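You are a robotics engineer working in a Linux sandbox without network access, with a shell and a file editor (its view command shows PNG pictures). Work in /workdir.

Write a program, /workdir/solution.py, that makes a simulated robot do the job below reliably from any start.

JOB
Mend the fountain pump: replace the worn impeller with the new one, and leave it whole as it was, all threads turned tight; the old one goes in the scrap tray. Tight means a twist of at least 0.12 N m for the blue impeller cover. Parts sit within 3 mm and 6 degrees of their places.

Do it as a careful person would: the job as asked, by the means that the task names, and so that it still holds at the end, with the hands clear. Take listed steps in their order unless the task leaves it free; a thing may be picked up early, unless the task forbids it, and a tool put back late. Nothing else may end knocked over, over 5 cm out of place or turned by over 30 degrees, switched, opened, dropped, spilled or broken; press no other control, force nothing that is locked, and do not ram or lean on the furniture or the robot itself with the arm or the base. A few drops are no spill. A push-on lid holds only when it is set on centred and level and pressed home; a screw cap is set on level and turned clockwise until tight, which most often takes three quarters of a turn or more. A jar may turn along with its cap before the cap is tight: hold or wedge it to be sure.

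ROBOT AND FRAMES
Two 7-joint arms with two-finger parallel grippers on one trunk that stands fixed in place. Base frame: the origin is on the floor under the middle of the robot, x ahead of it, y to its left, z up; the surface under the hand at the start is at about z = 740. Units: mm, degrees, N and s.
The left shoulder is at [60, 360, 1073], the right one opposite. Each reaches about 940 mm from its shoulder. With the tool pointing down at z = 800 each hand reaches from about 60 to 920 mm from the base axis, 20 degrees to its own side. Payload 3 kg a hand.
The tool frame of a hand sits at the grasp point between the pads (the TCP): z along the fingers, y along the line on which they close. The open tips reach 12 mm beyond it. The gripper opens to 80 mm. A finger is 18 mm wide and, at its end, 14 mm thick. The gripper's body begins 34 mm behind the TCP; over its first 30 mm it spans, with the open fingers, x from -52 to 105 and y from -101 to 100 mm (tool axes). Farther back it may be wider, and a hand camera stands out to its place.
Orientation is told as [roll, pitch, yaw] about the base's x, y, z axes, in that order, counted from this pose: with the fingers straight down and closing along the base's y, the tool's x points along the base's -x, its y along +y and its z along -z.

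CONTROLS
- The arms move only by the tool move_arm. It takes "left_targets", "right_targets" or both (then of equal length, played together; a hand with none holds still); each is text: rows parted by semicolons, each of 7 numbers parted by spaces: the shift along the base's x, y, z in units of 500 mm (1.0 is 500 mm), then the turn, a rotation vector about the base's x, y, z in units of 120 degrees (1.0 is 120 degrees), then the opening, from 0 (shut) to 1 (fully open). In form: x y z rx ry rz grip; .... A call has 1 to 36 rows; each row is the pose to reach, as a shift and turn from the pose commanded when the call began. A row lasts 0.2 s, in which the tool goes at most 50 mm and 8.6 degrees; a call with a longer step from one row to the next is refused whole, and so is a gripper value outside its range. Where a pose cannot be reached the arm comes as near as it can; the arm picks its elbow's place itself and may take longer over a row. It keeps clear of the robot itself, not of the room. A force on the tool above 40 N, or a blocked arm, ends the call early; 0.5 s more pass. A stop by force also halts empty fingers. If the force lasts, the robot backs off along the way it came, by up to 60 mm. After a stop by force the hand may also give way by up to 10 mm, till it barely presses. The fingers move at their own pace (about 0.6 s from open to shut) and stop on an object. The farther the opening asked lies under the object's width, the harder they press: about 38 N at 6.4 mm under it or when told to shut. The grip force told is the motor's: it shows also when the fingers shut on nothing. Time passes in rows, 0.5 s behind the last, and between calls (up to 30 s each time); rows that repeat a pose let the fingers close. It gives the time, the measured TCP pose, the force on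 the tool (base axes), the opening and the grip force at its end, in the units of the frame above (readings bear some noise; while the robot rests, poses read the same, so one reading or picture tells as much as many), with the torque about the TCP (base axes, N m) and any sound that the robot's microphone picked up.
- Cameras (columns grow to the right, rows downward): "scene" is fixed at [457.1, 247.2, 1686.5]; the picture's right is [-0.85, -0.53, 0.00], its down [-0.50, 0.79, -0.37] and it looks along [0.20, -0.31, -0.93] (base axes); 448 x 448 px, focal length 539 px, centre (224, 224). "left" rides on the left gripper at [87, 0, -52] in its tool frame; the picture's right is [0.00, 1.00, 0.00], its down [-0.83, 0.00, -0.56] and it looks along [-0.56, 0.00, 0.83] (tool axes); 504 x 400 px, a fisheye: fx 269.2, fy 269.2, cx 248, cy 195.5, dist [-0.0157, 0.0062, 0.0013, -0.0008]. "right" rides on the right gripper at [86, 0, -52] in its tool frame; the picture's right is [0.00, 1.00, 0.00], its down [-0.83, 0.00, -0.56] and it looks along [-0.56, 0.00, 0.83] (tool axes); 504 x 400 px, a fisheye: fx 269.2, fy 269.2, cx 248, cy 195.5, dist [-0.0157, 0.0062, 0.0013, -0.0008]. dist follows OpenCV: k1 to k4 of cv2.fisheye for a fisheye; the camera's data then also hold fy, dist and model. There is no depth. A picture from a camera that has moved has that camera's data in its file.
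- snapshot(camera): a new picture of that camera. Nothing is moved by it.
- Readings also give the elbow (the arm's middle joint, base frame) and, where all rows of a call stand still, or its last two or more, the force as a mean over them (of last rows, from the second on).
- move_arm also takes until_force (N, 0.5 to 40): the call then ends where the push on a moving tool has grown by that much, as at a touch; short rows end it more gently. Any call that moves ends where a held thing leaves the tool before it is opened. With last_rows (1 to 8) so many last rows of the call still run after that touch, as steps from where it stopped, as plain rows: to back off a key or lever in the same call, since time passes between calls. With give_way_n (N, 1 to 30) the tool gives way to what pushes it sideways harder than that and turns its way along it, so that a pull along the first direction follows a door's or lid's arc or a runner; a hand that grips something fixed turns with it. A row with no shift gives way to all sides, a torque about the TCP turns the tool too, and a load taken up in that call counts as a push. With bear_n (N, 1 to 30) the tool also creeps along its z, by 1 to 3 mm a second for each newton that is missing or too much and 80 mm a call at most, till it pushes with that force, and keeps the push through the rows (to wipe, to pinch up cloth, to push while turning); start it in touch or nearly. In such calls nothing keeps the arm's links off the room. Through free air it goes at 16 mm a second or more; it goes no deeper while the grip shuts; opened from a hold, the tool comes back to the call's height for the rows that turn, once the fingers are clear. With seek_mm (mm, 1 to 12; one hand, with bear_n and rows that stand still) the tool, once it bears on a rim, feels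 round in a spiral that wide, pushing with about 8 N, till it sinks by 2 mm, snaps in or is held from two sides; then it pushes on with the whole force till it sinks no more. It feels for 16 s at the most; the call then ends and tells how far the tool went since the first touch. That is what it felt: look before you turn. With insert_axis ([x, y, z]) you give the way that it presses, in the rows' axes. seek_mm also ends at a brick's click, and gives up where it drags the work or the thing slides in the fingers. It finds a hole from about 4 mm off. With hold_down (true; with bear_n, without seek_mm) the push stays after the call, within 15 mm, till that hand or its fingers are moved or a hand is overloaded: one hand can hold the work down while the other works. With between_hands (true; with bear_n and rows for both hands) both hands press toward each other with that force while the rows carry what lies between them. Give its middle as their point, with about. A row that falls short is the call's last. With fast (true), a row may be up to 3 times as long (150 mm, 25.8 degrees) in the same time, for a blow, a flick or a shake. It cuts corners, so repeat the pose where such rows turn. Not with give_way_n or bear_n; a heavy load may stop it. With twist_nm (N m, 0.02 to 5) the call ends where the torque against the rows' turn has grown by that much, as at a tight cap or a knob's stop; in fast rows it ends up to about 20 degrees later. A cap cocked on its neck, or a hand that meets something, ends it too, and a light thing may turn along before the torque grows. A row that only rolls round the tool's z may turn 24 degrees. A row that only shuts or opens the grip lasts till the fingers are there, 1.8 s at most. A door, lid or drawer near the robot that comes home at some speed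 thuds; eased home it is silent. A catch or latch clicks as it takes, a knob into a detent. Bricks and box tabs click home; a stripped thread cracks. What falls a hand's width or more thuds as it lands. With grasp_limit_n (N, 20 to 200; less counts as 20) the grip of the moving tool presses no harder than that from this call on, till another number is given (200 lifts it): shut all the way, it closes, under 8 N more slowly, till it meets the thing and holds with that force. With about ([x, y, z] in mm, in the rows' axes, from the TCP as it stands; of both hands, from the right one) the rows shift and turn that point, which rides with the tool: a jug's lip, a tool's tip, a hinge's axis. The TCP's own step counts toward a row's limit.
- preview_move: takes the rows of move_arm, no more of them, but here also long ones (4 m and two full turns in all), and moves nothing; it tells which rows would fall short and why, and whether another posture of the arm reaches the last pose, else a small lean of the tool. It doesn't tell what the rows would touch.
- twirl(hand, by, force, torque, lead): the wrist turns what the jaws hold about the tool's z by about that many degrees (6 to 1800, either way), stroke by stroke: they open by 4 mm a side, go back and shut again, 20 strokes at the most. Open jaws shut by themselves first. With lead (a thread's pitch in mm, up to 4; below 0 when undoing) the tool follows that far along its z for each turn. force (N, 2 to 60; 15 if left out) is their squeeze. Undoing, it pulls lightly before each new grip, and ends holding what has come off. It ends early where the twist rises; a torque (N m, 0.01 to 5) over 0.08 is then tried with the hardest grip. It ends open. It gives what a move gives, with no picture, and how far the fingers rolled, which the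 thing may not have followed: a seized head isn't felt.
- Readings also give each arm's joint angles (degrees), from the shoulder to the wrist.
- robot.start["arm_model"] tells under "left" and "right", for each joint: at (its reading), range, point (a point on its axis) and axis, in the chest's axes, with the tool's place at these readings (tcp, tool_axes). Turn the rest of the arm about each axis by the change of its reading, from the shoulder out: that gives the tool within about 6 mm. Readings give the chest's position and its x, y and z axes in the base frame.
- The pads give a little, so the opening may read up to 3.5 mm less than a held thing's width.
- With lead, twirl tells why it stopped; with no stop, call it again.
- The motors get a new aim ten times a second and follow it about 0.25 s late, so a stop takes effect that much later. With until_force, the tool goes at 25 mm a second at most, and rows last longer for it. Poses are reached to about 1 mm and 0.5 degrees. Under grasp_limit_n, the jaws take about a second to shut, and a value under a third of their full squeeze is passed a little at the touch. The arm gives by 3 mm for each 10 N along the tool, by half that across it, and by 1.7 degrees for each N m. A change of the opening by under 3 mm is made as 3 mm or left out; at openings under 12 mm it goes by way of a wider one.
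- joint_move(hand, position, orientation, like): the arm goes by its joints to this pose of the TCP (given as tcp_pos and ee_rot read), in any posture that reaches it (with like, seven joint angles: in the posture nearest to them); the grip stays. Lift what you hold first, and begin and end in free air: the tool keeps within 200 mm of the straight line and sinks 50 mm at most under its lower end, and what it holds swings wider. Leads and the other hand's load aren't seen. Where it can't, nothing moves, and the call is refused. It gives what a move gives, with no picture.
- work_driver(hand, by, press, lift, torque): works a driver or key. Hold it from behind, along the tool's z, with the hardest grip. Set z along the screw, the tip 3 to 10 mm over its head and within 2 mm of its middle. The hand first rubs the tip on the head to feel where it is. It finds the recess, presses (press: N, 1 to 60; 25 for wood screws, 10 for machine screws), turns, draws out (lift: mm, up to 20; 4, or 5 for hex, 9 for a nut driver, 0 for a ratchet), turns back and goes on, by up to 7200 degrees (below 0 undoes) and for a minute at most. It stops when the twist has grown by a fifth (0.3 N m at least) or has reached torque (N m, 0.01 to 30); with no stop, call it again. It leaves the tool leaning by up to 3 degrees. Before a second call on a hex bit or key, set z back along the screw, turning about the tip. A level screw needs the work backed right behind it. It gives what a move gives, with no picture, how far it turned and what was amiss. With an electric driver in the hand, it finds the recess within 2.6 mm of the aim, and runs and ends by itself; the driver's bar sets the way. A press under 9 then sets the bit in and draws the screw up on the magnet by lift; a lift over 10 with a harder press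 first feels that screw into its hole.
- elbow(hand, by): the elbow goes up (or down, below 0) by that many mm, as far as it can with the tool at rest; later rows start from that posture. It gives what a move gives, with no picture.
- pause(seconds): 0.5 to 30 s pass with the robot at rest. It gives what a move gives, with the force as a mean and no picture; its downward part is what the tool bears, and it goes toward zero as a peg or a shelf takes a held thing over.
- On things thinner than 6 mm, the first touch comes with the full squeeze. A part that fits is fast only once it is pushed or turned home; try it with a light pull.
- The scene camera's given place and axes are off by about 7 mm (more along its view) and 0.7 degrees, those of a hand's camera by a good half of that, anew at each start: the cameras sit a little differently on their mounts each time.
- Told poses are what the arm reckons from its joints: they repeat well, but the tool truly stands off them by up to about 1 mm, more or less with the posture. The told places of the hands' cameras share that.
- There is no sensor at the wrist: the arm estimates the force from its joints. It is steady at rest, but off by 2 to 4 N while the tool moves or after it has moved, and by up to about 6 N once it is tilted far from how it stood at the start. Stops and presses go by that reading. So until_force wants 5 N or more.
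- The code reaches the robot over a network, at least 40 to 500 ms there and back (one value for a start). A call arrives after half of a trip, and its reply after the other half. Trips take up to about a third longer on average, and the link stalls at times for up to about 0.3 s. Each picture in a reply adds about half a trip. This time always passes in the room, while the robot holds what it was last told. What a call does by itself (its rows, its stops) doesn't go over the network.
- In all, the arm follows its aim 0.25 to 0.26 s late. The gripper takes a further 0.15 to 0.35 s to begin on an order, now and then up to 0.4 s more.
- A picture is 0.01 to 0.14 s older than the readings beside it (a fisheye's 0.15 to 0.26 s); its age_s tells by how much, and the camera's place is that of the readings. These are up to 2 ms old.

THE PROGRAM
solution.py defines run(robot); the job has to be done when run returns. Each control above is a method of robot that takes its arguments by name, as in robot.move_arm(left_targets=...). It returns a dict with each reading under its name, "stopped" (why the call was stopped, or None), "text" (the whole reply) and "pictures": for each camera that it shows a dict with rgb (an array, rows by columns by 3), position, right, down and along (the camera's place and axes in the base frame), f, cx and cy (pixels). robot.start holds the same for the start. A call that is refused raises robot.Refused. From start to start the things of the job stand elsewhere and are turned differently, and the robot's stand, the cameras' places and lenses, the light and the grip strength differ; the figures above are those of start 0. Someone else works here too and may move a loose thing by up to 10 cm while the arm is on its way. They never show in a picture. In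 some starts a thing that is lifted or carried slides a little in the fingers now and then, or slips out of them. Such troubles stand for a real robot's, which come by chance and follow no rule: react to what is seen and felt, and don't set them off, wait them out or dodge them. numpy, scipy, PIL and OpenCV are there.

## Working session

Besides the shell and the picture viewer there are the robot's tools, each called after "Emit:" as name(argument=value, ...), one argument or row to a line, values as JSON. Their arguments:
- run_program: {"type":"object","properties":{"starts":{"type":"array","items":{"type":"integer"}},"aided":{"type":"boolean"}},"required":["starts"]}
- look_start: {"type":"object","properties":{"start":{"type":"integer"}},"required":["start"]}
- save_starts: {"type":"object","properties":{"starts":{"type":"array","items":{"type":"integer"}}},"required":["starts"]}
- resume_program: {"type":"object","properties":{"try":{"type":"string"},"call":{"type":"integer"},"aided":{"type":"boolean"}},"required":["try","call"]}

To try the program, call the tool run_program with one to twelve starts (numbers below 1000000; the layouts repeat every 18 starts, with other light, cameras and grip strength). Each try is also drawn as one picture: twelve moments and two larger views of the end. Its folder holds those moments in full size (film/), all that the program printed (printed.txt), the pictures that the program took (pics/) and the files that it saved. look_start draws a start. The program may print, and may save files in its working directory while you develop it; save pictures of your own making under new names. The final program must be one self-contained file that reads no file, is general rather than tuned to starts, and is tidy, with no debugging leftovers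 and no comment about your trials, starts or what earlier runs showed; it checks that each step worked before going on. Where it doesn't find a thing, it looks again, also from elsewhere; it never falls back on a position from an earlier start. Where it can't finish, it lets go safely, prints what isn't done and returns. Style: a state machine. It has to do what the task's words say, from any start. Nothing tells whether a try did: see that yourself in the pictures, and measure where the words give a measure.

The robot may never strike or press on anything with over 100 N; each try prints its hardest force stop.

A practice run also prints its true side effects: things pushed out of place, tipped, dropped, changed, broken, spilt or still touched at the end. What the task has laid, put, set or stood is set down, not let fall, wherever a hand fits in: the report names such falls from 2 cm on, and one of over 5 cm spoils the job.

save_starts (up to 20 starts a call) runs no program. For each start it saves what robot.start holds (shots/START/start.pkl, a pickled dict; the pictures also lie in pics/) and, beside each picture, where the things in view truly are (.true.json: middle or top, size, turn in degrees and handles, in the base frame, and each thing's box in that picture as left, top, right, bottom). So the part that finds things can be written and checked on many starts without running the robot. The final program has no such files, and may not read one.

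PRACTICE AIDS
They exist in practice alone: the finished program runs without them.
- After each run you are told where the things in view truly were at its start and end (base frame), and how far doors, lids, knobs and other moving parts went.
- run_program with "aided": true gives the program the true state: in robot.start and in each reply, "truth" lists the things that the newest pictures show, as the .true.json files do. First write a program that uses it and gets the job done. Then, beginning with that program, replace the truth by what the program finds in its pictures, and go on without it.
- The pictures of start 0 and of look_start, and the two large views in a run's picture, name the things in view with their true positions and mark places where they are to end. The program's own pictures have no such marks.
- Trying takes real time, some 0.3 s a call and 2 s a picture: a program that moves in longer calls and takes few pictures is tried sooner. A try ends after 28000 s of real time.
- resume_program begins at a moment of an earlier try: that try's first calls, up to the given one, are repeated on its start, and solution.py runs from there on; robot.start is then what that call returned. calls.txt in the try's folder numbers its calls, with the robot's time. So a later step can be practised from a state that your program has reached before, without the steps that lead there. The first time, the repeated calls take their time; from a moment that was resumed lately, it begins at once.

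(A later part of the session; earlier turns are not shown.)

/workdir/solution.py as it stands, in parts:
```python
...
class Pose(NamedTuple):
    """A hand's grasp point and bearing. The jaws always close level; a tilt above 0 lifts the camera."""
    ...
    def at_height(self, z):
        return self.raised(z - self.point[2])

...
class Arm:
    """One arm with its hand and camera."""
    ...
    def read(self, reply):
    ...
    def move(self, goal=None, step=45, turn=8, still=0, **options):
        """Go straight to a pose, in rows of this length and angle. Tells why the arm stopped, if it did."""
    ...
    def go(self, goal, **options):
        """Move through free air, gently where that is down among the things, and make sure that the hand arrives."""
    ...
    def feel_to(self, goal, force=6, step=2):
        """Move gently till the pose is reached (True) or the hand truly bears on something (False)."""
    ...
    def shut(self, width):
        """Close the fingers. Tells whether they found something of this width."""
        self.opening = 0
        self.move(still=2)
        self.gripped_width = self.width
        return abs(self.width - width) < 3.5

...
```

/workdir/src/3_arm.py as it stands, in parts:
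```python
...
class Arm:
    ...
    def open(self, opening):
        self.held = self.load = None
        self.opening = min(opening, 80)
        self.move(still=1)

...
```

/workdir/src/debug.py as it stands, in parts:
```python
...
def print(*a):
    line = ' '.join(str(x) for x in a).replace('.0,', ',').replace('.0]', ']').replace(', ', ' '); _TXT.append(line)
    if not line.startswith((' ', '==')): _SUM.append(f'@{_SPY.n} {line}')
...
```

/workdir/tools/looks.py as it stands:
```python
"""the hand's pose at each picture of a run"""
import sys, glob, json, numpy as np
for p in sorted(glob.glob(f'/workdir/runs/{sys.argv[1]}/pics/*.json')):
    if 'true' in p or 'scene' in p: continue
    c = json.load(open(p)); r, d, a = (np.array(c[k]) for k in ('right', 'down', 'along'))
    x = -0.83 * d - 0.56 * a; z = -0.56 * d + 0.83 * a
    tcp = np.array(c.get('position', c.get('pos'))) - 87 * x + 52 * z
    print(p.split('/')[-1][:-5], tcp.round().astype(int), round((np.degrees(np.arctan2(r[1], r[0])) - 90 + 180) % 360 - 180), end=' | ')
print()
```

View /workdir/view/inside46.png

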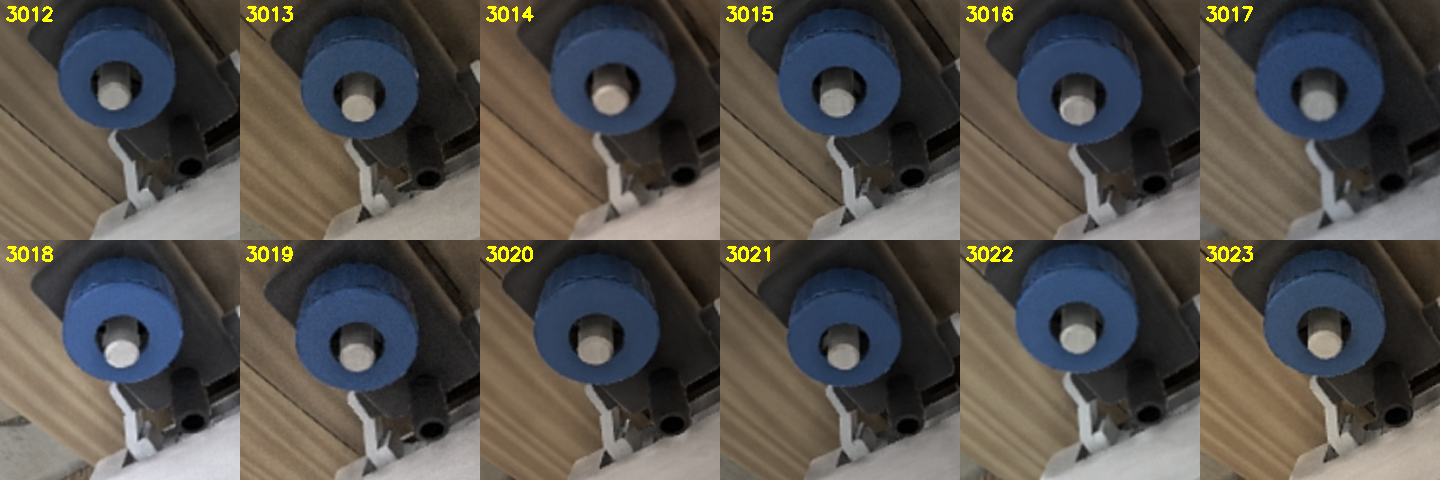

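View /workdir/view/ends46.png

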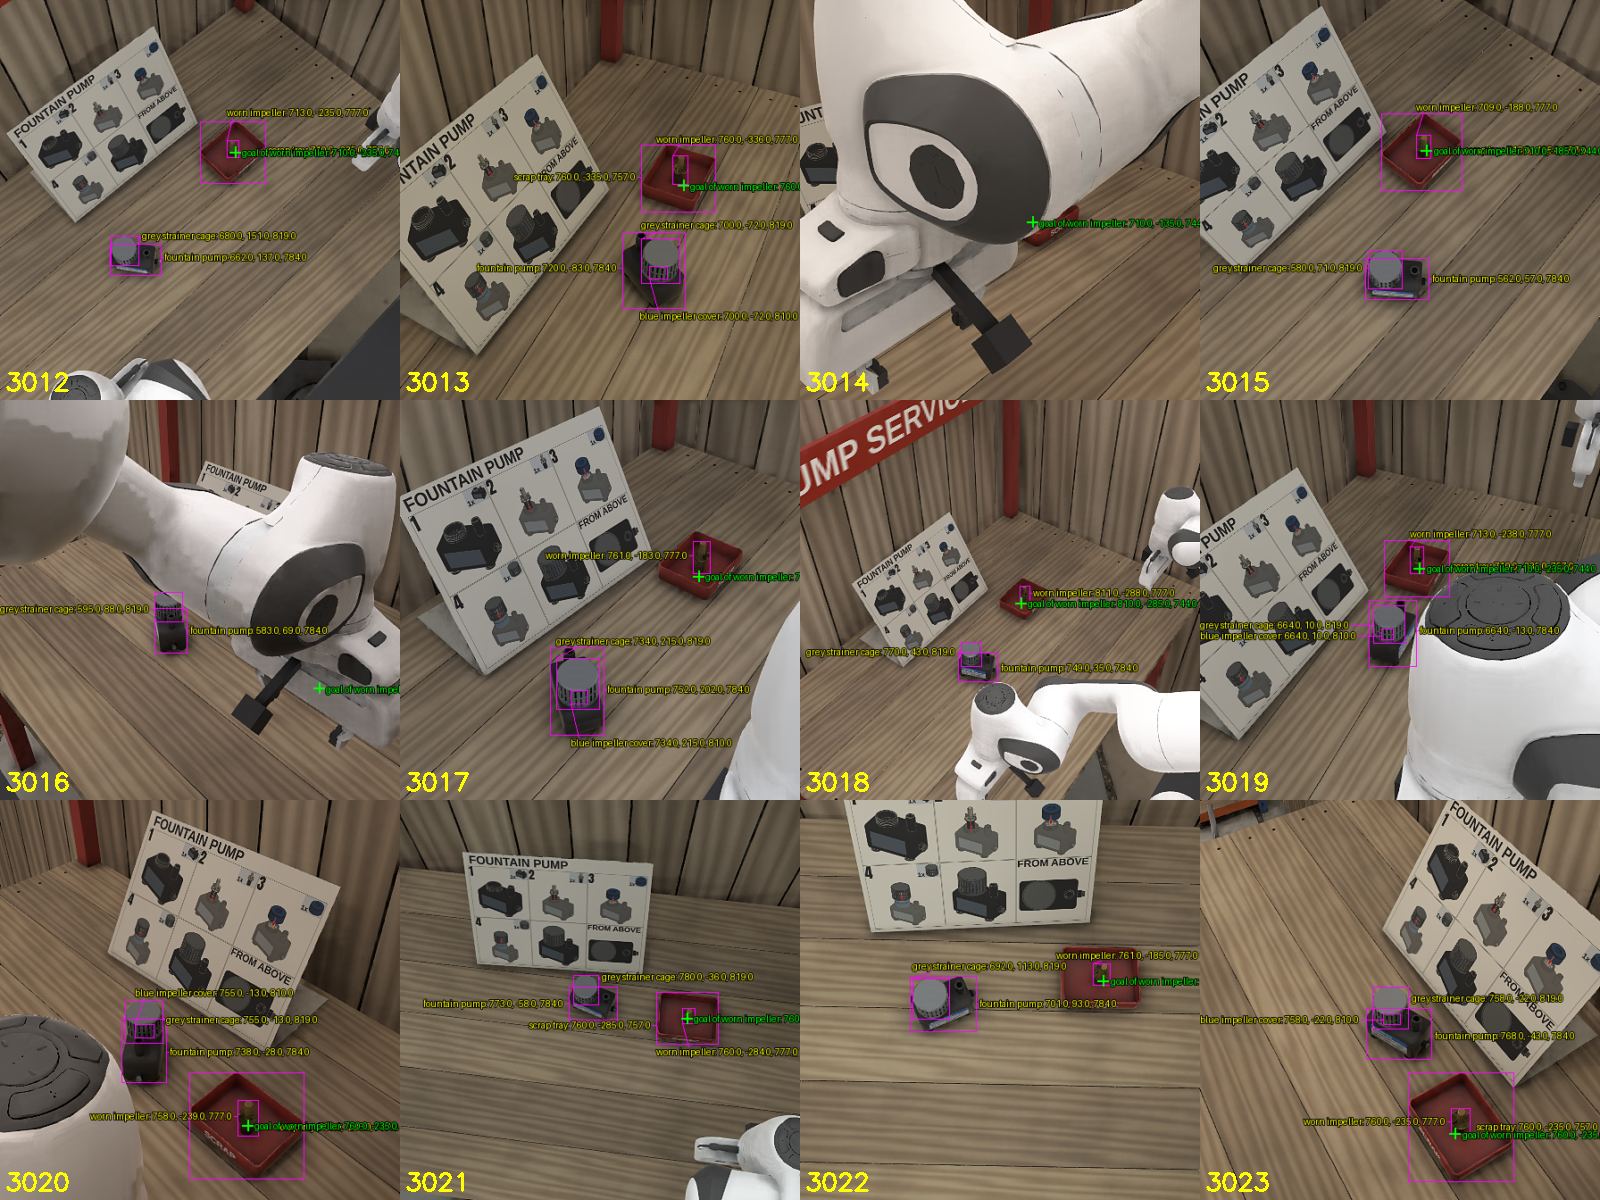

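```bash
cd /workdir; for s in 3013 3017; do python3 tools/looks.py 046_start$s | tr '|' '\n' | grep -n -E "left" | tail -22 | tr '\n' '|'; echo; echo; done; sed -n 290,301p runs/046_start3014/calls.txt
cat > tools/probe_tail.py <<'E'


def run(robot):
    """probe: grip the cover where the arm stands over it and turn it clockwise in small steps, printing the torque"""
    arm = Arm(robot, 'left')
    centre = arm.point.copy()
    arm.go(Pose(centre, -60.0))
    arm.feel_to(Pose(centre, -60.0).at_height(814.5), force=8, step=4)
    print('width ok', arm.shut(47), arm.width)
    zero = robot.pause(seconds=1)['left_torque'][2]
    start = arm.pose
    for by in (2, 4, 6, 8):
        arm.move(start._replace(yaw=start.yaw - by), turn=1, still=3)
        r = arm.read(robot.pause(seconds=1))
        print('asked', by, 'yaw', r['left_ee_rot'][2], 'twist', round(r['left_torque'][2] - zero, 2), arm.sounds)
        if abs(r['left_torque'][2] - zero) > 0.5:
            break
E
cat bak/final_046.py tools/probe_tail.py > solution.py
```

```text
34: 268_left [480  38 900] -50 |35: 271_left [479  38 899] -130 |36: 314_left [480  38 900] -49 |37: 317_left [479  37 900] -129 |38: 321_left [481  37 900] -50 |39: 325_left [481  37 899] -129 |40: 329_left [461 291 833] -60 |41: 332_left [460 291 790] -60 |42: 346_left [501 192 847] -60 |43: 352_left [481  37 900] -50 |44: 355_left [480  37 900] -130 |45: 359_left [501 192 834] -60 |46: 366_left [482  36 900] -50 |47: 369_left [480  36 901] -130 |48: 373_left [556 140 833] 0 |49: 376_left [556 141 790] 0 |50: 382_left [556 141 876] 0 |51: 396_left [481  35 900] -50 |52: 399_left [479  35 900] -130 |58: 441_left [480  34 891] -120 |59: 444_left [480  34 848] -120 |60: 462_left [702 -75 891] -58 |

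28: 235_left [479  40 900] -130 |29: 240_left [426 160 822] -60 |30: 243_left [426 160 778] -60 |31: 251_left [480  40 900] -50 |32: 255_left [479  40 900] -130 |33: 259_left [470 115 822] -75 |34: 263_left [469 116 779] -75 |35: 271_left [469 116 865] -75 |36: 283_left [480  40 900] -50 |37: 286_left [478  40 900] -130 |38: 329_left [481  40 900] -50 |39: 332_left [480  39 900] -130 |40: 336_left [483  39 899] -50 |41: 339_left [481  39 900] -130 |42: 344_left [463 292 833] -60 |43: 347_left [461 292 790] -60 |44: 355_left [502 194 875] -60 |45: 368_left [482  40 900] -50 |46: 371_left [481  39 900] -130 |52: 415_left [481  39 891] -120 |53: 419_left [482  39 848] -120 |54: 437_left [735 213 891] -63 |

290 527.8 s move_arm
291 529.1 s pause
292 529.3 s snapshot
293 532.5 s move_arm
294 533.7 s pause
295 534.0 s snapshot
296 535.5 s move_arm
297 536.8 s move_arm
298 541.0 s move_arm
299 542.0 s move_arm
300 543.8 s joint_move
301 544.1 s preview_move
```

```bash
cd /workdir; python3 - <<'E'
import glob
for s, pic in ((3014, 297), (3013, 314), (3017, 329)):
    pics = [p for p in sorted(glob.glob(f'runs/046_start{s}/pics/*.png')) if not p.split('/')[-1].startswith('000')]
    snaps = [l.split()[0] for l in open(f'runs/046_start{s}/calls.txt') if 'snapshot' in l]
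    i = [k for k, p in enumerate(pics) if f'/{pic}_' in p][0]
    print(s, len(pics), len(snaps), 'call', snaps[i], snaps[i-1:i+3])
E
```

```text
3014 54 54 call 254 ['215', '254', '257', '261']
3013 60 60 call 271 ['232', '271', '274', '278']
3017 54 54 call 284 ['245', '284', '287', '291']
```

Emit:
resume_program(
  try="046_start3014",
  call=254,
)

```text
start 3014: the program ran to its end; ended at 485 s after 8 calls; force stops 0; side effects: fp body is still touched; fp cover is still touched; picture: runs/047_start3014/film.png
truly, at the start (base frame, mm): fountain pump middle [690.0, 62.0, 784.0], turned -109.0 degrees; new impeller middle [631.0, 187.0, 773.0], turned 148.0 degrees; blue impeller cover middle [697.0, 84.0, 810.0], turned -109.0 degrees; grey strainer cage middle [697.0, 84.0, 819.0], turned -109.0 degrees; scrap tray top [710.0, -135.0, 744.0], turned -90.0 degrees; scrap tray middle [710.0, -135.0, 757.0], turned -90.0 degrees
truly, at the end (base frame, mm): fountain pump middle [479.0, 15.0, 784.0], turned -94.0 degrees; new impeller middle [480.0, 38.0, 799.0], turned 146.0 degrees; blue impeller cover middle [481.0, 38.0, 810.0], turned -96.0 degrees; grey strainer cage middle [459.0, 282.0, 761.0], turned -97.0 degrees; worn impeller middle [590.0, 140.0, 773.0], turned -121.0 degrees; scrap tray top [710.0, -135.0, 744.0], turned -90.0 degrees; scrap tray middle [710.0, -135.0, 757.0], turned -90.0 degrees
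width ok True 46.9
asked 2 yaw -61.2 twist 0.46 
asked 4 yaw -62.3 twist 0.81
```

Emit:
resume_program(
  try="046_start3017",
  call=284,
)

```text
start 3017: the program ran to its end; ended at 536 s after 12 calls; force stops 0; side effects: fp body is still touched; fp cover is still touched; picture: runs/048_start3017/film.png
truly, at the start (base frame, mm): fountain pump middle [754.0, 199.0, 784.0], turned -38.0 degrees; new impeller middle [742.0, 86.0, 773.0], turned 19.0 degrees; blue impeller cover middle [736.0, 213.0, 810.0], turned -38.0 degrees; grey strainer cage middle [736.0, 213.0, 819.0], turned -38.0 degrees; scrap tray top [760.0, -185.0, 744.0], turned -90.0 degrees; scrap tray middle [760.0, -185.0, 757.0], turned -90.0 degrees; leaflet middle [972.0, 34.0, 873.0], turned -96.0 degrees
truly, at the end (base frame, mm): fountain pump middle [479.0, 18.0, 784.0], turned -94.0 degrees; new impeller middle [480.0, 40.0, 799.0], turned -14.0 degrees; blue impeller cover middle [481.0, 40.0, 810.0], turned -111.0 degrees; grey strainer cage middle [461.0, 292.0, 761.0], turned -92.0 degrees; worn impeller middle [590.0, 142.0, 773.0], turned -90.0 degrees; scrap tray top [760.0, -185.0, 744.0], turned -90.0 degrees; scrap tray middle [760.0, -185.0, 757.0], turned -90.0 degrees
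width ok True 47.2
asked 2 yaw -61.9 twist 0.1 
asked 4 yaw -63.7 twist 0.04 
asked 6 yaw -65.3 twist 0.2 
asked 8 yaw -67.2 twist 0.42
```

Emit:
resume_program(
  try="046_start3013",
  call=271,
)

```text
start 3013: the program ran to its end; ended at 497 s after 8 calls; force stops 0; side effects: fp body is still touched; fp cover is still touched; picture: runs/049_start3013/film.png
truly, at the start (base frame, mm): fountain pump middle [720.0, -85.0, 784.0], turned -32.0 degrees; new impeller middle [727.0, 58.0, 773.0], turned 85.0 degrees; blue impeller cover middle [701.0, -74.0, 810.0], turned -32.0 degrees; grey strainer cage middle [701.0, -74.0, 819.0], turned -32.0 degrees; scrap tray top [760.0, -335.0, 744.0], turned -90.0 degrees; scrap tray middle [760.0, -335.0, 757.0], turned -90.0 degrees
truly, at the end (base frame, mm): fountain pump middle [479.0, 15.0, 784.0], turned -94.0 degrees; new impeller middle [480.0, 37.0, 799.0], turned 53.0 degrees; blue impeller cover middle [480.0, 37.0, 810.0], turned -25.0 degrees; grey strainer cage middle [460.0, 291.0, 761.0], turned -91.0 degrees; worn impeller middle [614.0, 140.0, 773.0], turned -31.0 degrees; scrap tray top [760.0, -335.0, 744.0], turned -90.0 degrees; scrap tray middle [760.0, -335.0, 757.0], turned -90.0 degrees
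width ok True 46.9
asked 2 yaw -61.8 twist 0.29 
asked 4 yaw -62.8 twist 0.79
```

```bash
cd /workdir; cp bak/final_046.py solution.py
for s in 3017 3016; do echo $s; awk '{printf "%s:%s:%.1f ", $1, substr($4,1,4), $2-t; t=$2; if (NR%1==0) printf "\n"}' runs/046_start$s/calls.txt | sed -n "$([ $s = 3017 ] && echo 244,285 || echo 216,258)p" | tr -d '\n'; echo; done
for r in 040_start1 040_start5; do sed -n '/== tighten_cover/,/== put_on_cage/p' runs/$r/log.txt | grep -E "^   \." | tail -16 | cut -c1-170; echo; done
```

```text
3017
244:paus:1.3 245:snap:0.2 246:move:3.2 247:move:2.9 248:move:2.3 249:move:1.9 250:move:4.6 251:move:1.6 252:move:3.2 253:move:2.2 254:move:4.5 255:move:1.6 256:move:3.2 257:move:1.7 258:move:6.2 259:move:1.5 260:move:3.2 261:move:2.2 262:move:4.5 263:move:1.6 264:move:3.2 265:move:1.7 266:move:5.3 267:move:2.3 268:move:3.1 269:move:2.3 270:move:4.5 271:move:1.1 272:move:3.0 273:move:2.0 274:move:1.6 275:move:2.0 276:move:1.2 277:move:1.8 278:move:1.1 279:move:1.6 280:move:1.7 281:move:1.5 282:move:0.9 283:paus:1.2 284:snap:0.3 285:move:3.2 
3016
216:snap:0.1 217:move:3.1 218:move:2.7 219:move:2.3 220:move:1.7 221:move:4.5 222:move:1.5 223:move:3.0 224:move:1.7 225:move:5.0 226:move:1.3 227:move:3.1 228:move:2.1 229:move:4.5 230:move:1.5 231:move:3.1 232:move:1.7 233:move:4.4 234:move:1.3 235:move:3.0 236:move:1.7 237:move:4.5 238:move:1.5 239:move:3.1 240:move:2.1 241:move:4.7 242:move:1.5 243:move:2.9 244:move:2.1 245:move:1.2 246:move:1.6 247:move:1.0 248:move:1.7 249:move:1.1 250:move:1.1 251:move:1.5 252:move:1.4 253:move:0.8 254:paus:1.2 255:snap:0.2 256:move:3.0 257:paus:1.2 258:snap:0.2 
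   .258 t464 l 12r [478.1 40.3 814.5] [-0.1 0.2 -44.2] w58.1 F[-2.6 -0.5 -1.5] T0.23   
   .259 t465 l 3r [478.1 40.2 814.4] [0 0.2 -44.1] w47.2 F[-3.27 0 -1.58] T0.16   
   .260 t470 l 19r [478.2 39.7 814] [0 0.3 -130] w46.8 F[-4.2 0.3 2.2] T-0.01 twist_nm=0.45 the torque grew by the amount asked; the comma 
   .261 t472 l 2r [478.6 40.1 814] [0 0.3 -129.6] w57.7 F[-3.33 -0.46 0.61] T0.06   
   .262 t475 l 11r [478.4 41 814.6] [-0.2 -0.2 -43.4] w57.7 F[-1.6 -0.3 -0.1] T0.05   
   .263 t477 l 3r [477.9 40.9 814.6] [-0.1 -0.1 -43.6] w46.4 F[-2.55 -0.37 -0.3] T0.11   
   .264 t478 l 19r [478.6 41.1 814.6] [-0.1 -0.1 -47.8] w46.4 F[-2.1 -1.4 -0.8] T0.12 twist_nm=0.45 the torque grew by the amount asked; the comma 
   .265 t479 l 2r [478.6 41.2 814.6] [-0.1 -0.1 -47.8] w57.7 F[-1.2 -1.9 -0.6] T0.14   
   .266 t480 l 1r [477.8 41.1 814.2] [-0.1 -0.1 -43.9] w57.7 F[-1.6 -0.6 -2] T-0.08   
   .267 t482 l 3r [478 41.5 814.4] [-0.2 -0.1 -44] w46.4 F[-2.18 -0.36 -1.07] T0.06   
   .268 t483 l 19r [478.3 41.5 814.5] [-0.1 0 -46.3] w46.4 F[-3.5 0.9 -0.6] T0.17 twist_nm=0.45 the torque grew by the amount asked; the comma 
   .269 t484 l 2r [478.7 41.3 814.8] [-0.1 0 -46.3] w68.6 F[-1.6 0.5 -1.2] T0.24   
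   .270 t486 l 4r [478.3 41.9 878.9] [-0.1 0 -46.3] w68.6 F[-0.4 -0.6 -0.7] T0.13   
   .271 t487 l 1r [478.8 41.6 899.9] [-0.1 0.1 -46.3] w79.6 F[-3.9 0.2 -1.9] T0.07   
   .272 t488 l 1r [478.1 41 899.8] [-0.1 0.1 -50] w79.6 F[-0.5 0.6 -0.7] T0.11   
   .275 t493 l 11r [478 40.9 899.5] [0 0 -130.2] w79.6 F[-2 -1.4 -0.5] T0.11   

   .240 t432 l 12r [476.8 40.3 814.5] [-0.2 0.2 -43.7] w58.2 F[0.3 -0.1 1.2] T-0.15   
   .241 t434 l 3r [476.9 40.5 814.9] [-0.2 0.2 -43.5] w47.0 F[1.23 -0.47 0.93] T-0.17   
   .242 t439 l 19r [478.6 40.4 814.1] [-0.2 0.2 -122.4] w47.0 F[-0.1 0.5 2.3] T-0.04 twist_nm=0.45 the torque grew by the amount asked; the comma 
   .243 t440 l 2r [478.5 40.4 814.2] [-0.2 0.2 -122.4] w58.1 F[0.4 -0.4 0.3] T-0.15   
   .244 t443 l 10r [477.2 39.9 814.6] [0 -0.2 -43.9] w58.1 F[-0.4 0 -0.5] T-0.07   
   .245 t445 l 3r [476.8 39.9 814.6] [0.1 -0.2 -44] w46.6 F[0.09 0.55 0.42] T-0.04   
   .246 t446 l 19r [477.1 40 814.6] [0 -0.3 -45.3] w46.6 F[1.1 -1.5 -0.5] T-0.08 twist_nm=0.45 the torque grew by the amount asked; the comma 
   .247 t447 l 2r [477.1 40 814.6] [0 -0.3 -45.3] w57.5 F[0.37 -1.21 -0.24] T-0.07   
   .248 t448 l 1r [477.1 40.1 814.5] [0 -0.3 -43.9] w57.5 F[0.9 0.1 0.6] T-0.03   
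   .249 t450 l 3r [477 40.2 814.6] [0 -0.3 -43.9] w46.6 F[0.67 0.22 1.16] T-0.01   
   .250 t451 l 19r [477.7 40.3 814.5] [-0.1 -0.2 -46.2] w46.6 F[-0.8 2.8 0.4] T-0.09 twist_nm=0.45 the torque grew by the amount asked; the comma 
   .251 t453 l 2r [477.7 40.3 814.5] [-0.1 -0.2 -46.2] w68.6 F[0.9 1.8 0.6] T-0.02   
   .252 t454 l 4r [478.2 40.1 879] [-0.1 -0.2 -46.2] w68.6 F[0.9 0.9 -1.4] T-0.03   
   .253 t456 l 1r [478 40.4 899.7] [-0.1 -0.2 -46.2] w79.7 F[1.5 -0.6 -0.4] T0.02   
   .254 t456 l 1r [477.9 39.8 899.7] [-0.1 -0.1 -49.9] w79.7 F[1.3 0.7 0.6] T-0.17   
   .257 t461 l 11r [477.7 39.5 900.2] [0 0 -130] w79.7 F[1 -1.3 0.3] T-0.02   
```

```bash
cd /workdir; cat > solution.py <<'E'
def run(robot):
    s = robot.start
    print({k: s[k] for k in ('left_tcp_pos', 'left_ee_rot', 'left_torque', 'left_grip_width', 'right_ee_rot', 'stopped') if k in s})
    r = robot.snapshot(camera='left')
    tr = r.get('truth') or []
    for t in (tr.get('things', []) if isinstance(tr, dict) else tr):
        if 'cover' in t.get('name', '') or 'pump' in t.get('name', ''): print(t)
E
```

```text
(no output)
```

Emit:
resume_program(
  try="046_start3017",
  call=270,
  aided=true,
)

```text
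start 3017: the program ran to its end; ended at 490 s after 1 calls; force stops 0; side effects: fp body is still touched; fp cover is still touched; picture: runs/050_start3017/film.png
truly, at the start (base frame, mm): fountain pump middle [754.0, 199.0, 784.0], turned -38.0 degrees; new impeller middle [742.0, 86.0, 773.0], turned 19.0 degrees; blue impeller cover middle [736.0, 213.0, 810.0], turned -38.0 degrees; grey strainer cage middle [736.0, 213.0, 819.0], turned -38.0 degrees; scrap tray top [760.0, -185.0, 744.0], turned -90.0 degrees; scrap tray middle [760.0, -185.0, 757.0], turned -90.0 degrees; leaflet middle [972.0, 34.0, 873.0], turned -96.0 degrees
truly, at the end (base frame, mm): fountain pump middle [479.0, 18.0, 784.0], turned -92.0 degrees; new impeller middle [480.0, 41.0, 799.0], turned -12.0 degrees; blue impeller cover middle [480.0, 41.0, 810.0], turned -107.0 degrees; worn impeller middle [590.0, 142.0, 773.0], turned -90.0 degrees; scrap tray top [760.0, -185.0, 744.0], turned -90.0 degrees; scrap tray middle [760.0, -185.0, 757.0], turned -90.0 degrees
{'left_tcp_pos': [480.0, 40.8, 813.7], 'left_ee_rot': [-0.2, -0.1, -126.6], 'left_torque': [-0.05, 0.45, -0.09], 'left_grip_width': 47.2, 'right_ee_rot': [-0.2, 71.0, -92.1], 'stopped': 'stopped in row 19 (left hand): the torque grew by the amount asked; the commanded pose is now the measured one'}
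{'name': 'fountain pump', 'centre': [479.0, 18.0, 784.0], 'size': [113.0, 58.0, 88.0], 'yaw': -92.0, 'tilt': 0, 'foot_top_z': [740.0, 828.0]}
{'name': 'blue impeller cover', 'centre': [480.0, 41.0, 810.0], 'size': [48.0, 48.0, 24.0], 'yaw': -107.0, 'tilt': 0, 'foot_top_z': [798.0, 822.0]}
```

Emit:
resume_program(
  try="046_start3017",
  call=274,
  aided=true,
)

```text
start 3017: the program ran to its end; ended at 497 s after 1 calls; force stops 0; side effects: fp body is still touched; fp cover is still touched; picture: runs/051_start3017/film.png
truly, at the start (base frame, mm): fountain pump middle [754.0, 199.0, 784.0], turned -38.0 degrees; new impeller middle [742.0, 86.0, 773.0], turned 19.0 degrees; blue impeller cover middle [736.0, 213.0, 810.0], turned -38.0 degrees; grey strainer cage middle [736.0, 213.0, 819.0], turned -38.0 degrees; scrap tray top [760.0, -185.0, 744.0], turned -90.0 degrees; scrap tray middle [760.0, -185.0, 757.0], turned -90.0 degrees; leaflet middle [972.0, 34.0, 873.0], turned -96.0 degrees
truly, at the end (base frame, mm): fountain pump middle [479.0, 18.0, 784.0], turned -93.0 degrees; new impeller middle [480.0, 40.0, 799.0], turned -13.0 degrees; blue impeller cover middle [481.0, 41.0, 810.0], turned -110.0 degrees; worn impeller middle [590.0, 142.0, 773.0], turned -90.0 degrees; scrap tray top [760.0, -185.0, 744.0], turned -90.0 degrees; scrap tray middle [760.0, -185.0, 757.0], turned -90.0 degrees
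{'left_tcp_pos': [480.2, 41.3, 814.3], 'left_ee_rot': [-0.1, 0.0, -53.8], 'left_torque': [-0.11, 0.18, 0.02], 'left_grip_width': 46.8, 'right_ee_rot': [-0.1, 70.9, -92.8], 'stopped': 'stopped in row 3 (left hand): the torque grew by the amount asked; the commanded pose is now the measured one'}
{'name': 'fountain pump', 'centre': [479.0, 18.0, 784.0], 'size': [113.0, 58.0, 88.0], 'yaw': -93.0, 'tilt': 0, 'foot_top_z': [740.0, 828.0]}
{'name': 'blue impeller cover', 'centre': [481.0, 41.0, 810.0], 'size': [48.0, 48.0, 24.0], 'yaw': -110.0, 'tilt': 0, 'foot_top_z': [798.0, 822.0]}
```

Emit:
resume_program(
  try="046_start3017",
  call=278,
  aided=true,
)

```text
start 3017: the program ran to its end; ended at 503 s after 1 calls; force stops 0; side effects: fp body is still touched; fp cover is still touched; picture: runs/052_start3017/film.png
truly, at the start (base frame, mm): fountain pump middle [754.0, 199.0, 784.0], turned -38.0 degrees; new impeller middle [742.0, 86.0, 773.0], turned 19.0 degrees; blue impeller cover middle [736.0, 213.0, 810.0], turned -38.0 degrees; grey strainer cage middle [736.0, 213.0, 819.0], turned -38.0 degrees; scrap tray top [760.0, -185.0, 744.0], turned -90.0 degrees; scrap tray middle [760.0, -185.0, 757.0], turned -90.0 degrees; leaflet middle [972.0, 34.0, 873.0], turned -96.0 degrees
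truly, at the end (base frame, mm): fountain pump middle [480.0, 18.0, 784.0], turned -93.0 degrees; new impeller middle [481.0, 41.0, 799.0], turned -13.0 degrees; blue impeller cover middle [481.0, 41.0, 810.0], turned -106.0 degrees; worn impeller middle [590.0, 142.0, 773.0], turned -90.0 degrees; scrap tray top [760.0, -185.0, 744.0], turned -90.0 degrees; scrap tray middle [760.0, -185.0, 757.0], turned -90.0 degrees
{'left_tcp_pos': [480.3, 41.3, 814.4], 'left_ee_rot': [0.0, 0.0, -46.9], 'left_torque': [-0.08, 0.04, -0.09], 'left_grip_width': 47.0, 'right_ee_rot': [-0.2, 71.0, -93.4], 'stopped': 'stopped in row 3 (left hand): the torque grew by the amount asked; the commanded pose is now the measured one'}
{'name': 'fountain pump', 'centre': [480.0, 18.0, 784.0], 'size': [113.0, 58.0, 88.0], 'yaw': -93.0, 'tilt': 0, 'foot_top_z': [740.0, 828.0]}
{'name': 'blue impeller cover', 'centre': [481.0, 41.0, 810.0], 'size': [48.0, 48.0, 24.0], 'yaw': -106.0, 'tilt': 0, 'foot_top_z': [798.0, 822.0]}
```

Emit:
resume_program(
  try="046_start3017",
  call=276,
  aided=true,
)

```text
start 3017: the program ran to its end; ended at 501 s after 1 calls; force stops 0; side effects: fp body is still touched; picture: runs/053_start3017/film.png
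truly, at the start (base frame, mm): fountain pump middle [754.0, 199.0, 784.0], turned -38.0 degrees; new impeller middle [742.0, 86.0, 773.0], turned 19.0 degrees; blue impeller cover middle [736.0, 213.0, 810.0], turned -38.0 degrees; grey strainer cage middle [736.0, 213.0, 819.0], turned -38.0 degrees; scrap tray top [760.0, -185.0, 744.0], turned -90.0 degrees; scrap tray middle [760.0, -185.0, 757.0], turned -90.0 degrees; leaflet middle [972.0, 34.0, 873.0], turned -96.0 degrees
truly, at the end (base frame, mm): fountain pump middle [479.0, 18.0, 784.0], turned -93.0 degrees; new impeller middle [480.0, 40.0, 799.0], turned -13.0 degrees; blue impeller cover middle [481.0, 40.0, 810.0], turned -110.0 degrees; worn impeller middle [590.0, 142.0, 773.0], turned -90.0 degrees; scrap tray top [760.0, -185.0, 744.0], turned -90.0 degrees; scrap tray middle [760.0, -185.0, 757.0], turned -90.0 degrees
{'left_tcp_pos': [480.0, 40.6, 813.9], 'left_ee_rot': [-0.1, 0.0, -44.0], 'left_torque': [0.07, 0.13, -0.09], 'left_grip_width': 58.0, 'right_ee_rot': [-0.2, 70.9, -93.0], 'stopped': None}
{'name': 'fountain pump', 'centre': [479.0, 18.0, 784.0], 'size': [113.0, 58.0, 88.0], 'yaw': -93.0, 'tilt': 0, 'foot_top_z': [740.0, 828.0]}
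{'name': 'blue impeller cover', 'centre': [481.0, 40.0, 810.0], 'size': [48.0, 48.0, 24.0], 'yaw': -110.0, 'tilt': 0, 'foot_top_z': [798.0, 822.0]}
```

Emit:
resume_program(
  try="046_start3017",
  call=277,
  aided=true,
)

```text
start 3017: the program ran to its end; ended at 502 s after 1 calls; force stops 0; side effects: fp body is still touched; fp cover is still touched; picture: runs/054_start3017/film.png
truly, at the start (base frame, mm): fountain pump middle [754.0, 199.0, 784.0], turned -38.0 degrees; new impeller middle [742.0, 86.0, 773.0], turned 19.0 degrees; blue impeller cover middle [736.0, 213.0, 810.0], turned -38.0 degrees; grey strainer cage middle [736.0, 213.0, 819.0], turned -38.0 degrees; scrap tray top [760.0, -185.0, 744.0], turned -90.0 degrees; scrap tray middle [760.0, -185.0, 757.0], turned -90.0 degrees; leaflet middle [972.0, 34.0, 873.0], turned -96.0 degrees
truly, at the end (base frame, mm): fountain pump middle [479.0, 18.0, 784.0], turned -93.0 degrees; new impeller middle [480.0, 40.0, 799.0], turned -13.0 degrees; blue impeller cover middle [480.0, 40.0, 810.0], turned -110.0 degrees; worn impeller middle [590.0, 142.0, 773.0], turned -90.0 degrees; scrap tray top [760.0, -185.0, 744.0], turned -90.0 degrees; scrap tray middle [760.0, -185.0, 757.0], turned -90.0 degrees
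{'left_tcp_pos': [480.1, 40.9, 814.3], 'left_ee_rot': [-0.1, 0.0, -44.0], 'left_torque': [0.12, 0.18, -0.03], 'left_grip_width': 47.2, 'right_ee_rot': [-0.3, 70.9, -93.0], 'stopped': None}
{'name': 'fountain pump', 'centre': [479.0, 18.0, 784.0], 'size': [113.0, 58.0, 88.0], 'yaw': -93.0, 'tilt': 0, 'foot_top_z': [740.0, 828.0]}
{'name': 'blue impeller cover', 'centre': [480.0, 40.0, 810.0], 'size': [48.0, 48.0, 24.0], 'yaw': -110.0, 'tilt': 0, 'foot_top_z': [798.0, 822.0]}
```

```bash
cd /workdir; cat > tools/probe_tail.py <<'E'


def run(robot):
    arm = Arm(robot, 'left'); arm.opening = 0
    start = arm.pose
    def step(by):
        arm.move(start._replace(yaw=start.yaw - by), turn=1.01, still=2)
        rs = [arm.read(robot.pause(seconds=0.5)) for _ in range(2)]
        r = rs[-1]
        print(f"{by}: L{start.yaw - r['left_ee_rot'][2]:.1f} R{r['right_ee_rot'][2]:.1f} T{rs[0]['left_torque'][2]:.2f},{r['left_torque'][2]:.2f}{arm.sounds}", end=' | ')
        return r['left_torque'][2]
    zero = step(0); by = 0
    while by < 5:
        by += 1
        if step(by) - zero > 0.6: break
    print('\nback')
    for by in [*range(by - 1, -13, -1), -16, -20, -25, -30]: step(by)
    print('\nforth')
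    for by in [-25, -20, -16, *range(-12, 8)]:
        if step(by) - zero > 0.6: break
E
cat bak/final_046.py tools/probe_tail.py > solution.py
```

```text
(no output)
```

Emit:
resume_program(
  try="046_start3017",
  call=277,
)

```text
start 3017: the program ran to its end; ended at 702 s after 150 calls; force stops 0; side effects: fp body is still touched; fp cover is still touched; picture: runs/055_start3017/film.png
truly, at the start (base frame, mm): fountain pump middle [754.0, 199.0, 784.0], turned -38.0 degrees; new impeller middle [742.0, 86.0, 773.0], turned 19.0 degrees; blue impeller cover middle [736.0, 213.0, 810.0], turned -38.0 degrees; grey strainer cage middle [736.0, 213.0, 819.0], turned -38.0 degrees; scrap tray top [760.0, -185.0, 744.0], turned -90.0 degrees; scrap tray middle [760.0, -185.0, 757.0], turned -90.0 degrees; leaflet middle [972.0, 34.0, 873.0], turned -96.0 degrees
truly, at the end (base frame, mm): fountain pump middle [480.0, 17.0, 784.0], turned -93.0 degrees; new impeller middle [482.0, 40.0, 799.0], turned -14.0 degrees; blue impeller cover middle [482.0, 40.0, 810.0], turned -108.0 degrees; worn impeller middle [590.0, 142.0, 773.0], turned -90.0 degrees; scrap tray top [760.0, -185.0, 744.0], turned -90.0 degrees; scrap tray middle [760.0, -185.0, 757.0], turned -90.0 degrees
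0: L0.0 R-92.9 T-0.02,-0.06 | 1: L0.4 R-93.0 T0.04,0.10 | 2: L1.4 R-93.3 T0.19,0.18 | 3: L2.4 R-93.3 T0.20,0.28 | 4: L3.5 R-93.4 T0.20,0.10 | 5: L4.3 R-93.4 T0.25,0.21 | 
back
4: L3.8 R-92.9 T0.05,-0.10 | 3: L3.0 R-92.9 T-0.25,-0.18 | 2: L2.2 R-92.8 T-0.24,-0.16 | 1: L1.1 R-92.9 T-0.17,-0.21 | 0: L0.3 R-93.1 T-0.24,-0.24 | -1: L-0.9 R-93.0 T-0.13,-0.14 | -2: L-1.8 R-92.9 T-0.13,-0.05 | -3: L-2.9 R-92.9 T-0.11,-0.15 | -4: L-4.0 R-92.9 T-0.19,-0.22 | -5: L-4.9 R-92.8 T-0.21,-0.22 | -6: L-5.9 R-92.9 T-0.17,-0.17 | -7: L-6.9 R-92.9 T-0.12,-0.10 | -8: L-7.9 R-92.9 T-0.12,-0.05 | -9: L-8.7 R-93.1 T-0.12,-0.11 | -10: L-10.0 R-93.1 T-0.19,-0.20 | -11: L-10.8 R-92.9 T-0.16,-0.10 | -12: L-12.0 R-92.9 T-0.18,-0.21 | -16: L-15.8 R-93.1 T-0.09,-0.08 | -20: L-19.7 R-93.3 T-0.25,-0.26 | -25: L-23.5 R-95.5 T-0.94,-0.95 | -30: L-26.9 R-97.8 T-1.66,-1.65 | 
forth
-25: L-25.2 R-99.2 T-1.51,-1.51 | -20: L-21.9 R-97.6 T-0.75,-0.75 | -16: L-19.1 R-94.9 T-0.16,-0.17 | -12: L-12.1 R-93.8 T0.09,0.08 | -11: L-11.2 R-93.9 T0.07,0.06 | -10: L-10.2 R-93.9 T0.11,0.10 | -9: L-9.3 R-93.5 T0.03,0.05 | -8: L-8.1 R-93.9 T0.08,0.08 | -7: L-7.3 R-94.1 T0.17,0.15 | -6: L-6.2 R-93.7 T0.22,0.15 | -5: L-5.4 R-94.0 T0.25,0.28 | -4: L-4.2 R-93.8 T0.18,0.22 | -3: L-3.2 R-93.7 T0.33,0.22 | -2: L-2.4 R-93.9 T0.22,0.27 | -1: L-1.1 R-93.6 T0.18,0.19 | 0: L-0.3 R-93.9 T0.26,0.26 | 1: L0.7 R-93.7 T0.14,0.16 | 2: L1.5 R-93.7 T0.19,0.22 | 3: L2.7 R-93.6 T0.18,0.17 | 4: L3.5 R-93.6 T0.16,0.19 | 5: L5.0 R-93.7 T0.10,0.09 | 6: L5.7 R-93.6 T0.07,0.12 | 7: L6.6 R-93.7 T0.12,0.11 |
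```

```bash
cd /workdir; cat > tools/probe_tail.py <<'E'


def run(robot):
    arm = Arm(robot, 'left'); arm.opening = 0
    start = arm.pose
    def step(by):
        arm.move(start._replace(yaw=start.yaw - by), turn=2.01, still=2)
        r = arm.read(robot.pause(seconds=0.5))
        tr = robot.snapshot(camera='left')['truth']
        y = {t['name']: t.get('yaw') for t in (tr.get('things', []) if isinstance(tr, dict) else tr)}
        print(f"{by}: L{start.yaw - r['left_ee_rot'][2]:.1f} R{r['right_ee_rot'][2]:.1f} c{y['blue impeller cover']:.0f} p{y['fountain pump']:.0f} w{arm.width} g{r['left_grip_force']:.0f} T{r['left_torque'][2]:.2f}{arm.sounds}", end=' | ')
        return r['left_torque'][2]
    zero = step(0)
    for by in range(2, 25, 2):
        if step(by) - zero > 0.7: break
    print('\nback')
    for by in range(by - 2, -9, -2): step(by)
    print('\nforth')
    for by in range(-6, 31, 2):
        if step(by) - zero > 0.7: break
E
cat bak/final_046.py tools/probe_tail.py > solution.py
```

```text
(no output)
```

Emit:
resume_program(
  try="046_start3017",
  call=277,
  aided=true,
)

```text
start 3017: the program ran to its end; ended at 585 s after 84 calls; force stops 0; side effects: fp body is still touched; fp cover is still touched; picture: runs/056_start3017/film.png
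truly, at the start (base frame, mm): fountain pump middle [754.0, 199.0, 784.0], turned -38.0 degrees; new impeller middle [742.0, 86.0, 773.0], turned 19.0 degrees; blue impeller cover middle [736.0, 213.0, 810.0], turned -38.0 degrees; grey strainer cage middle [736.0, 213.0, 819.0], turned -38.0 degrees; scrap tray top [760.0, -185.0, 744.0], turned -90.0 degrees; scrap tray middle [760.0, -185.0, 757.0], turned -90.0 degrees; leaflet middle [972.0, 34.0, 873.0], turned -96.0 degrees
truly, at the end (base frame, mm): fountain pump middle [480.0, 17.0, 784.0], turned -94.0 degrees; new impeller middle [481.0, 40.0, 799.0], turned -14.0 degrees; blue impeller cover middle [481.0, 40.0, 810.0], turned -111.0 degrees; worn impeller middle [590.0, 142.0, 773.0], turned -90.0 degrees; scrap tray top [760.0, -185.0, 744.0], turned -90.0 degrees; scrap tray middle [760.0, -185.0, 757.0], turned -90.0 degrees
0: L0.0 R-92.8 c-110 p-93 w47.2 g32 T-0.02 | 2: L1.3 R-93.3 c-111 p-93 w47.2 g33 T0.33 | 4: L3.3 R-93.4 c-111 p-93 w47.2 g32 T0.26 | 6: L5.6 R-93.3 c-111 p-93 w47.0 g32 T0.08 | 8: L7.2 R-93.4 c-111 p-93 w47.0 g32 T0.34 | 10: L9.3 R-93.4 c-111 p-93 w46.8 g32 T0.16 | 12: L10.7 R-93.8 c-111 p-94 w46.8 g32 T0.70 | 
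back
10: L9.8 R-93.1 c-110 p-93 w46.8 g32 T0.03 | 8: L8.2 R-92.8 c-109 p-93 w46.8 g32 T-0.14 | 6: L6.2 R-92.8 c-107 p-93 w46.8 g32 T-0.20 | 4: L4.3 R-92.7 c-105 p-93 w46.8 g32 T-0.12 | 2: L2.3 R-92.7 c-103 p-93 w46.8 g31 T-0.14 | 0: L0.0 R-92.7 c-101 p-92 w46.8 g32 T-0.07 | -2: L-1.7 R-92.7 c-99 p-92 w46.8 g32 T-0.01 | -4: L-4.0 R-92.7 c-97 p-92 w46.8 g32 T0.05 | -6: L-5.8 R-92.7 c-95 p-93 w46.8 g32 T-0.04 | -8: L-8.0 R-92.7 c-93 p-93 w46.8 g32 T-0.06 | 
forth
-6: L-6.4 R-92.9 c-94 p-93 w46.8 g31 T0.21 | -4: L-4.3 R-93.0 c-96 p-93 w46.8 g32 T0.14 | -2: L-2.3 R-93.0 c-98 p-93 w46.8 g32 T0.17 | 0: L-0.4 R-93.1 c-100 p-93 w46.8 g32 T0.28 | 2: L1.5 R-93.1 c-102 p-93 w46.8 g32 T0.31 | 4: L3.7 R-93.2 c-104 p-93 w46.8 g32 T0.25 | 6: L5.4 R-93.1 c-106 p-93 w46.8 g32 T0.31 | 8: L7.4 R-93.1 c-108 p-93 w46.8 g32 T0.41 | 10: L9.6 R-93.2 c-110 p-93 w46.8 g32 T0.32 | 12: L10.9 R-93.6 c-111 p-93 w46.8 g32 T0.58 | 14: L12.2 R-94.1 c-111 p-94 w46.8 g31 T1.00 |
```

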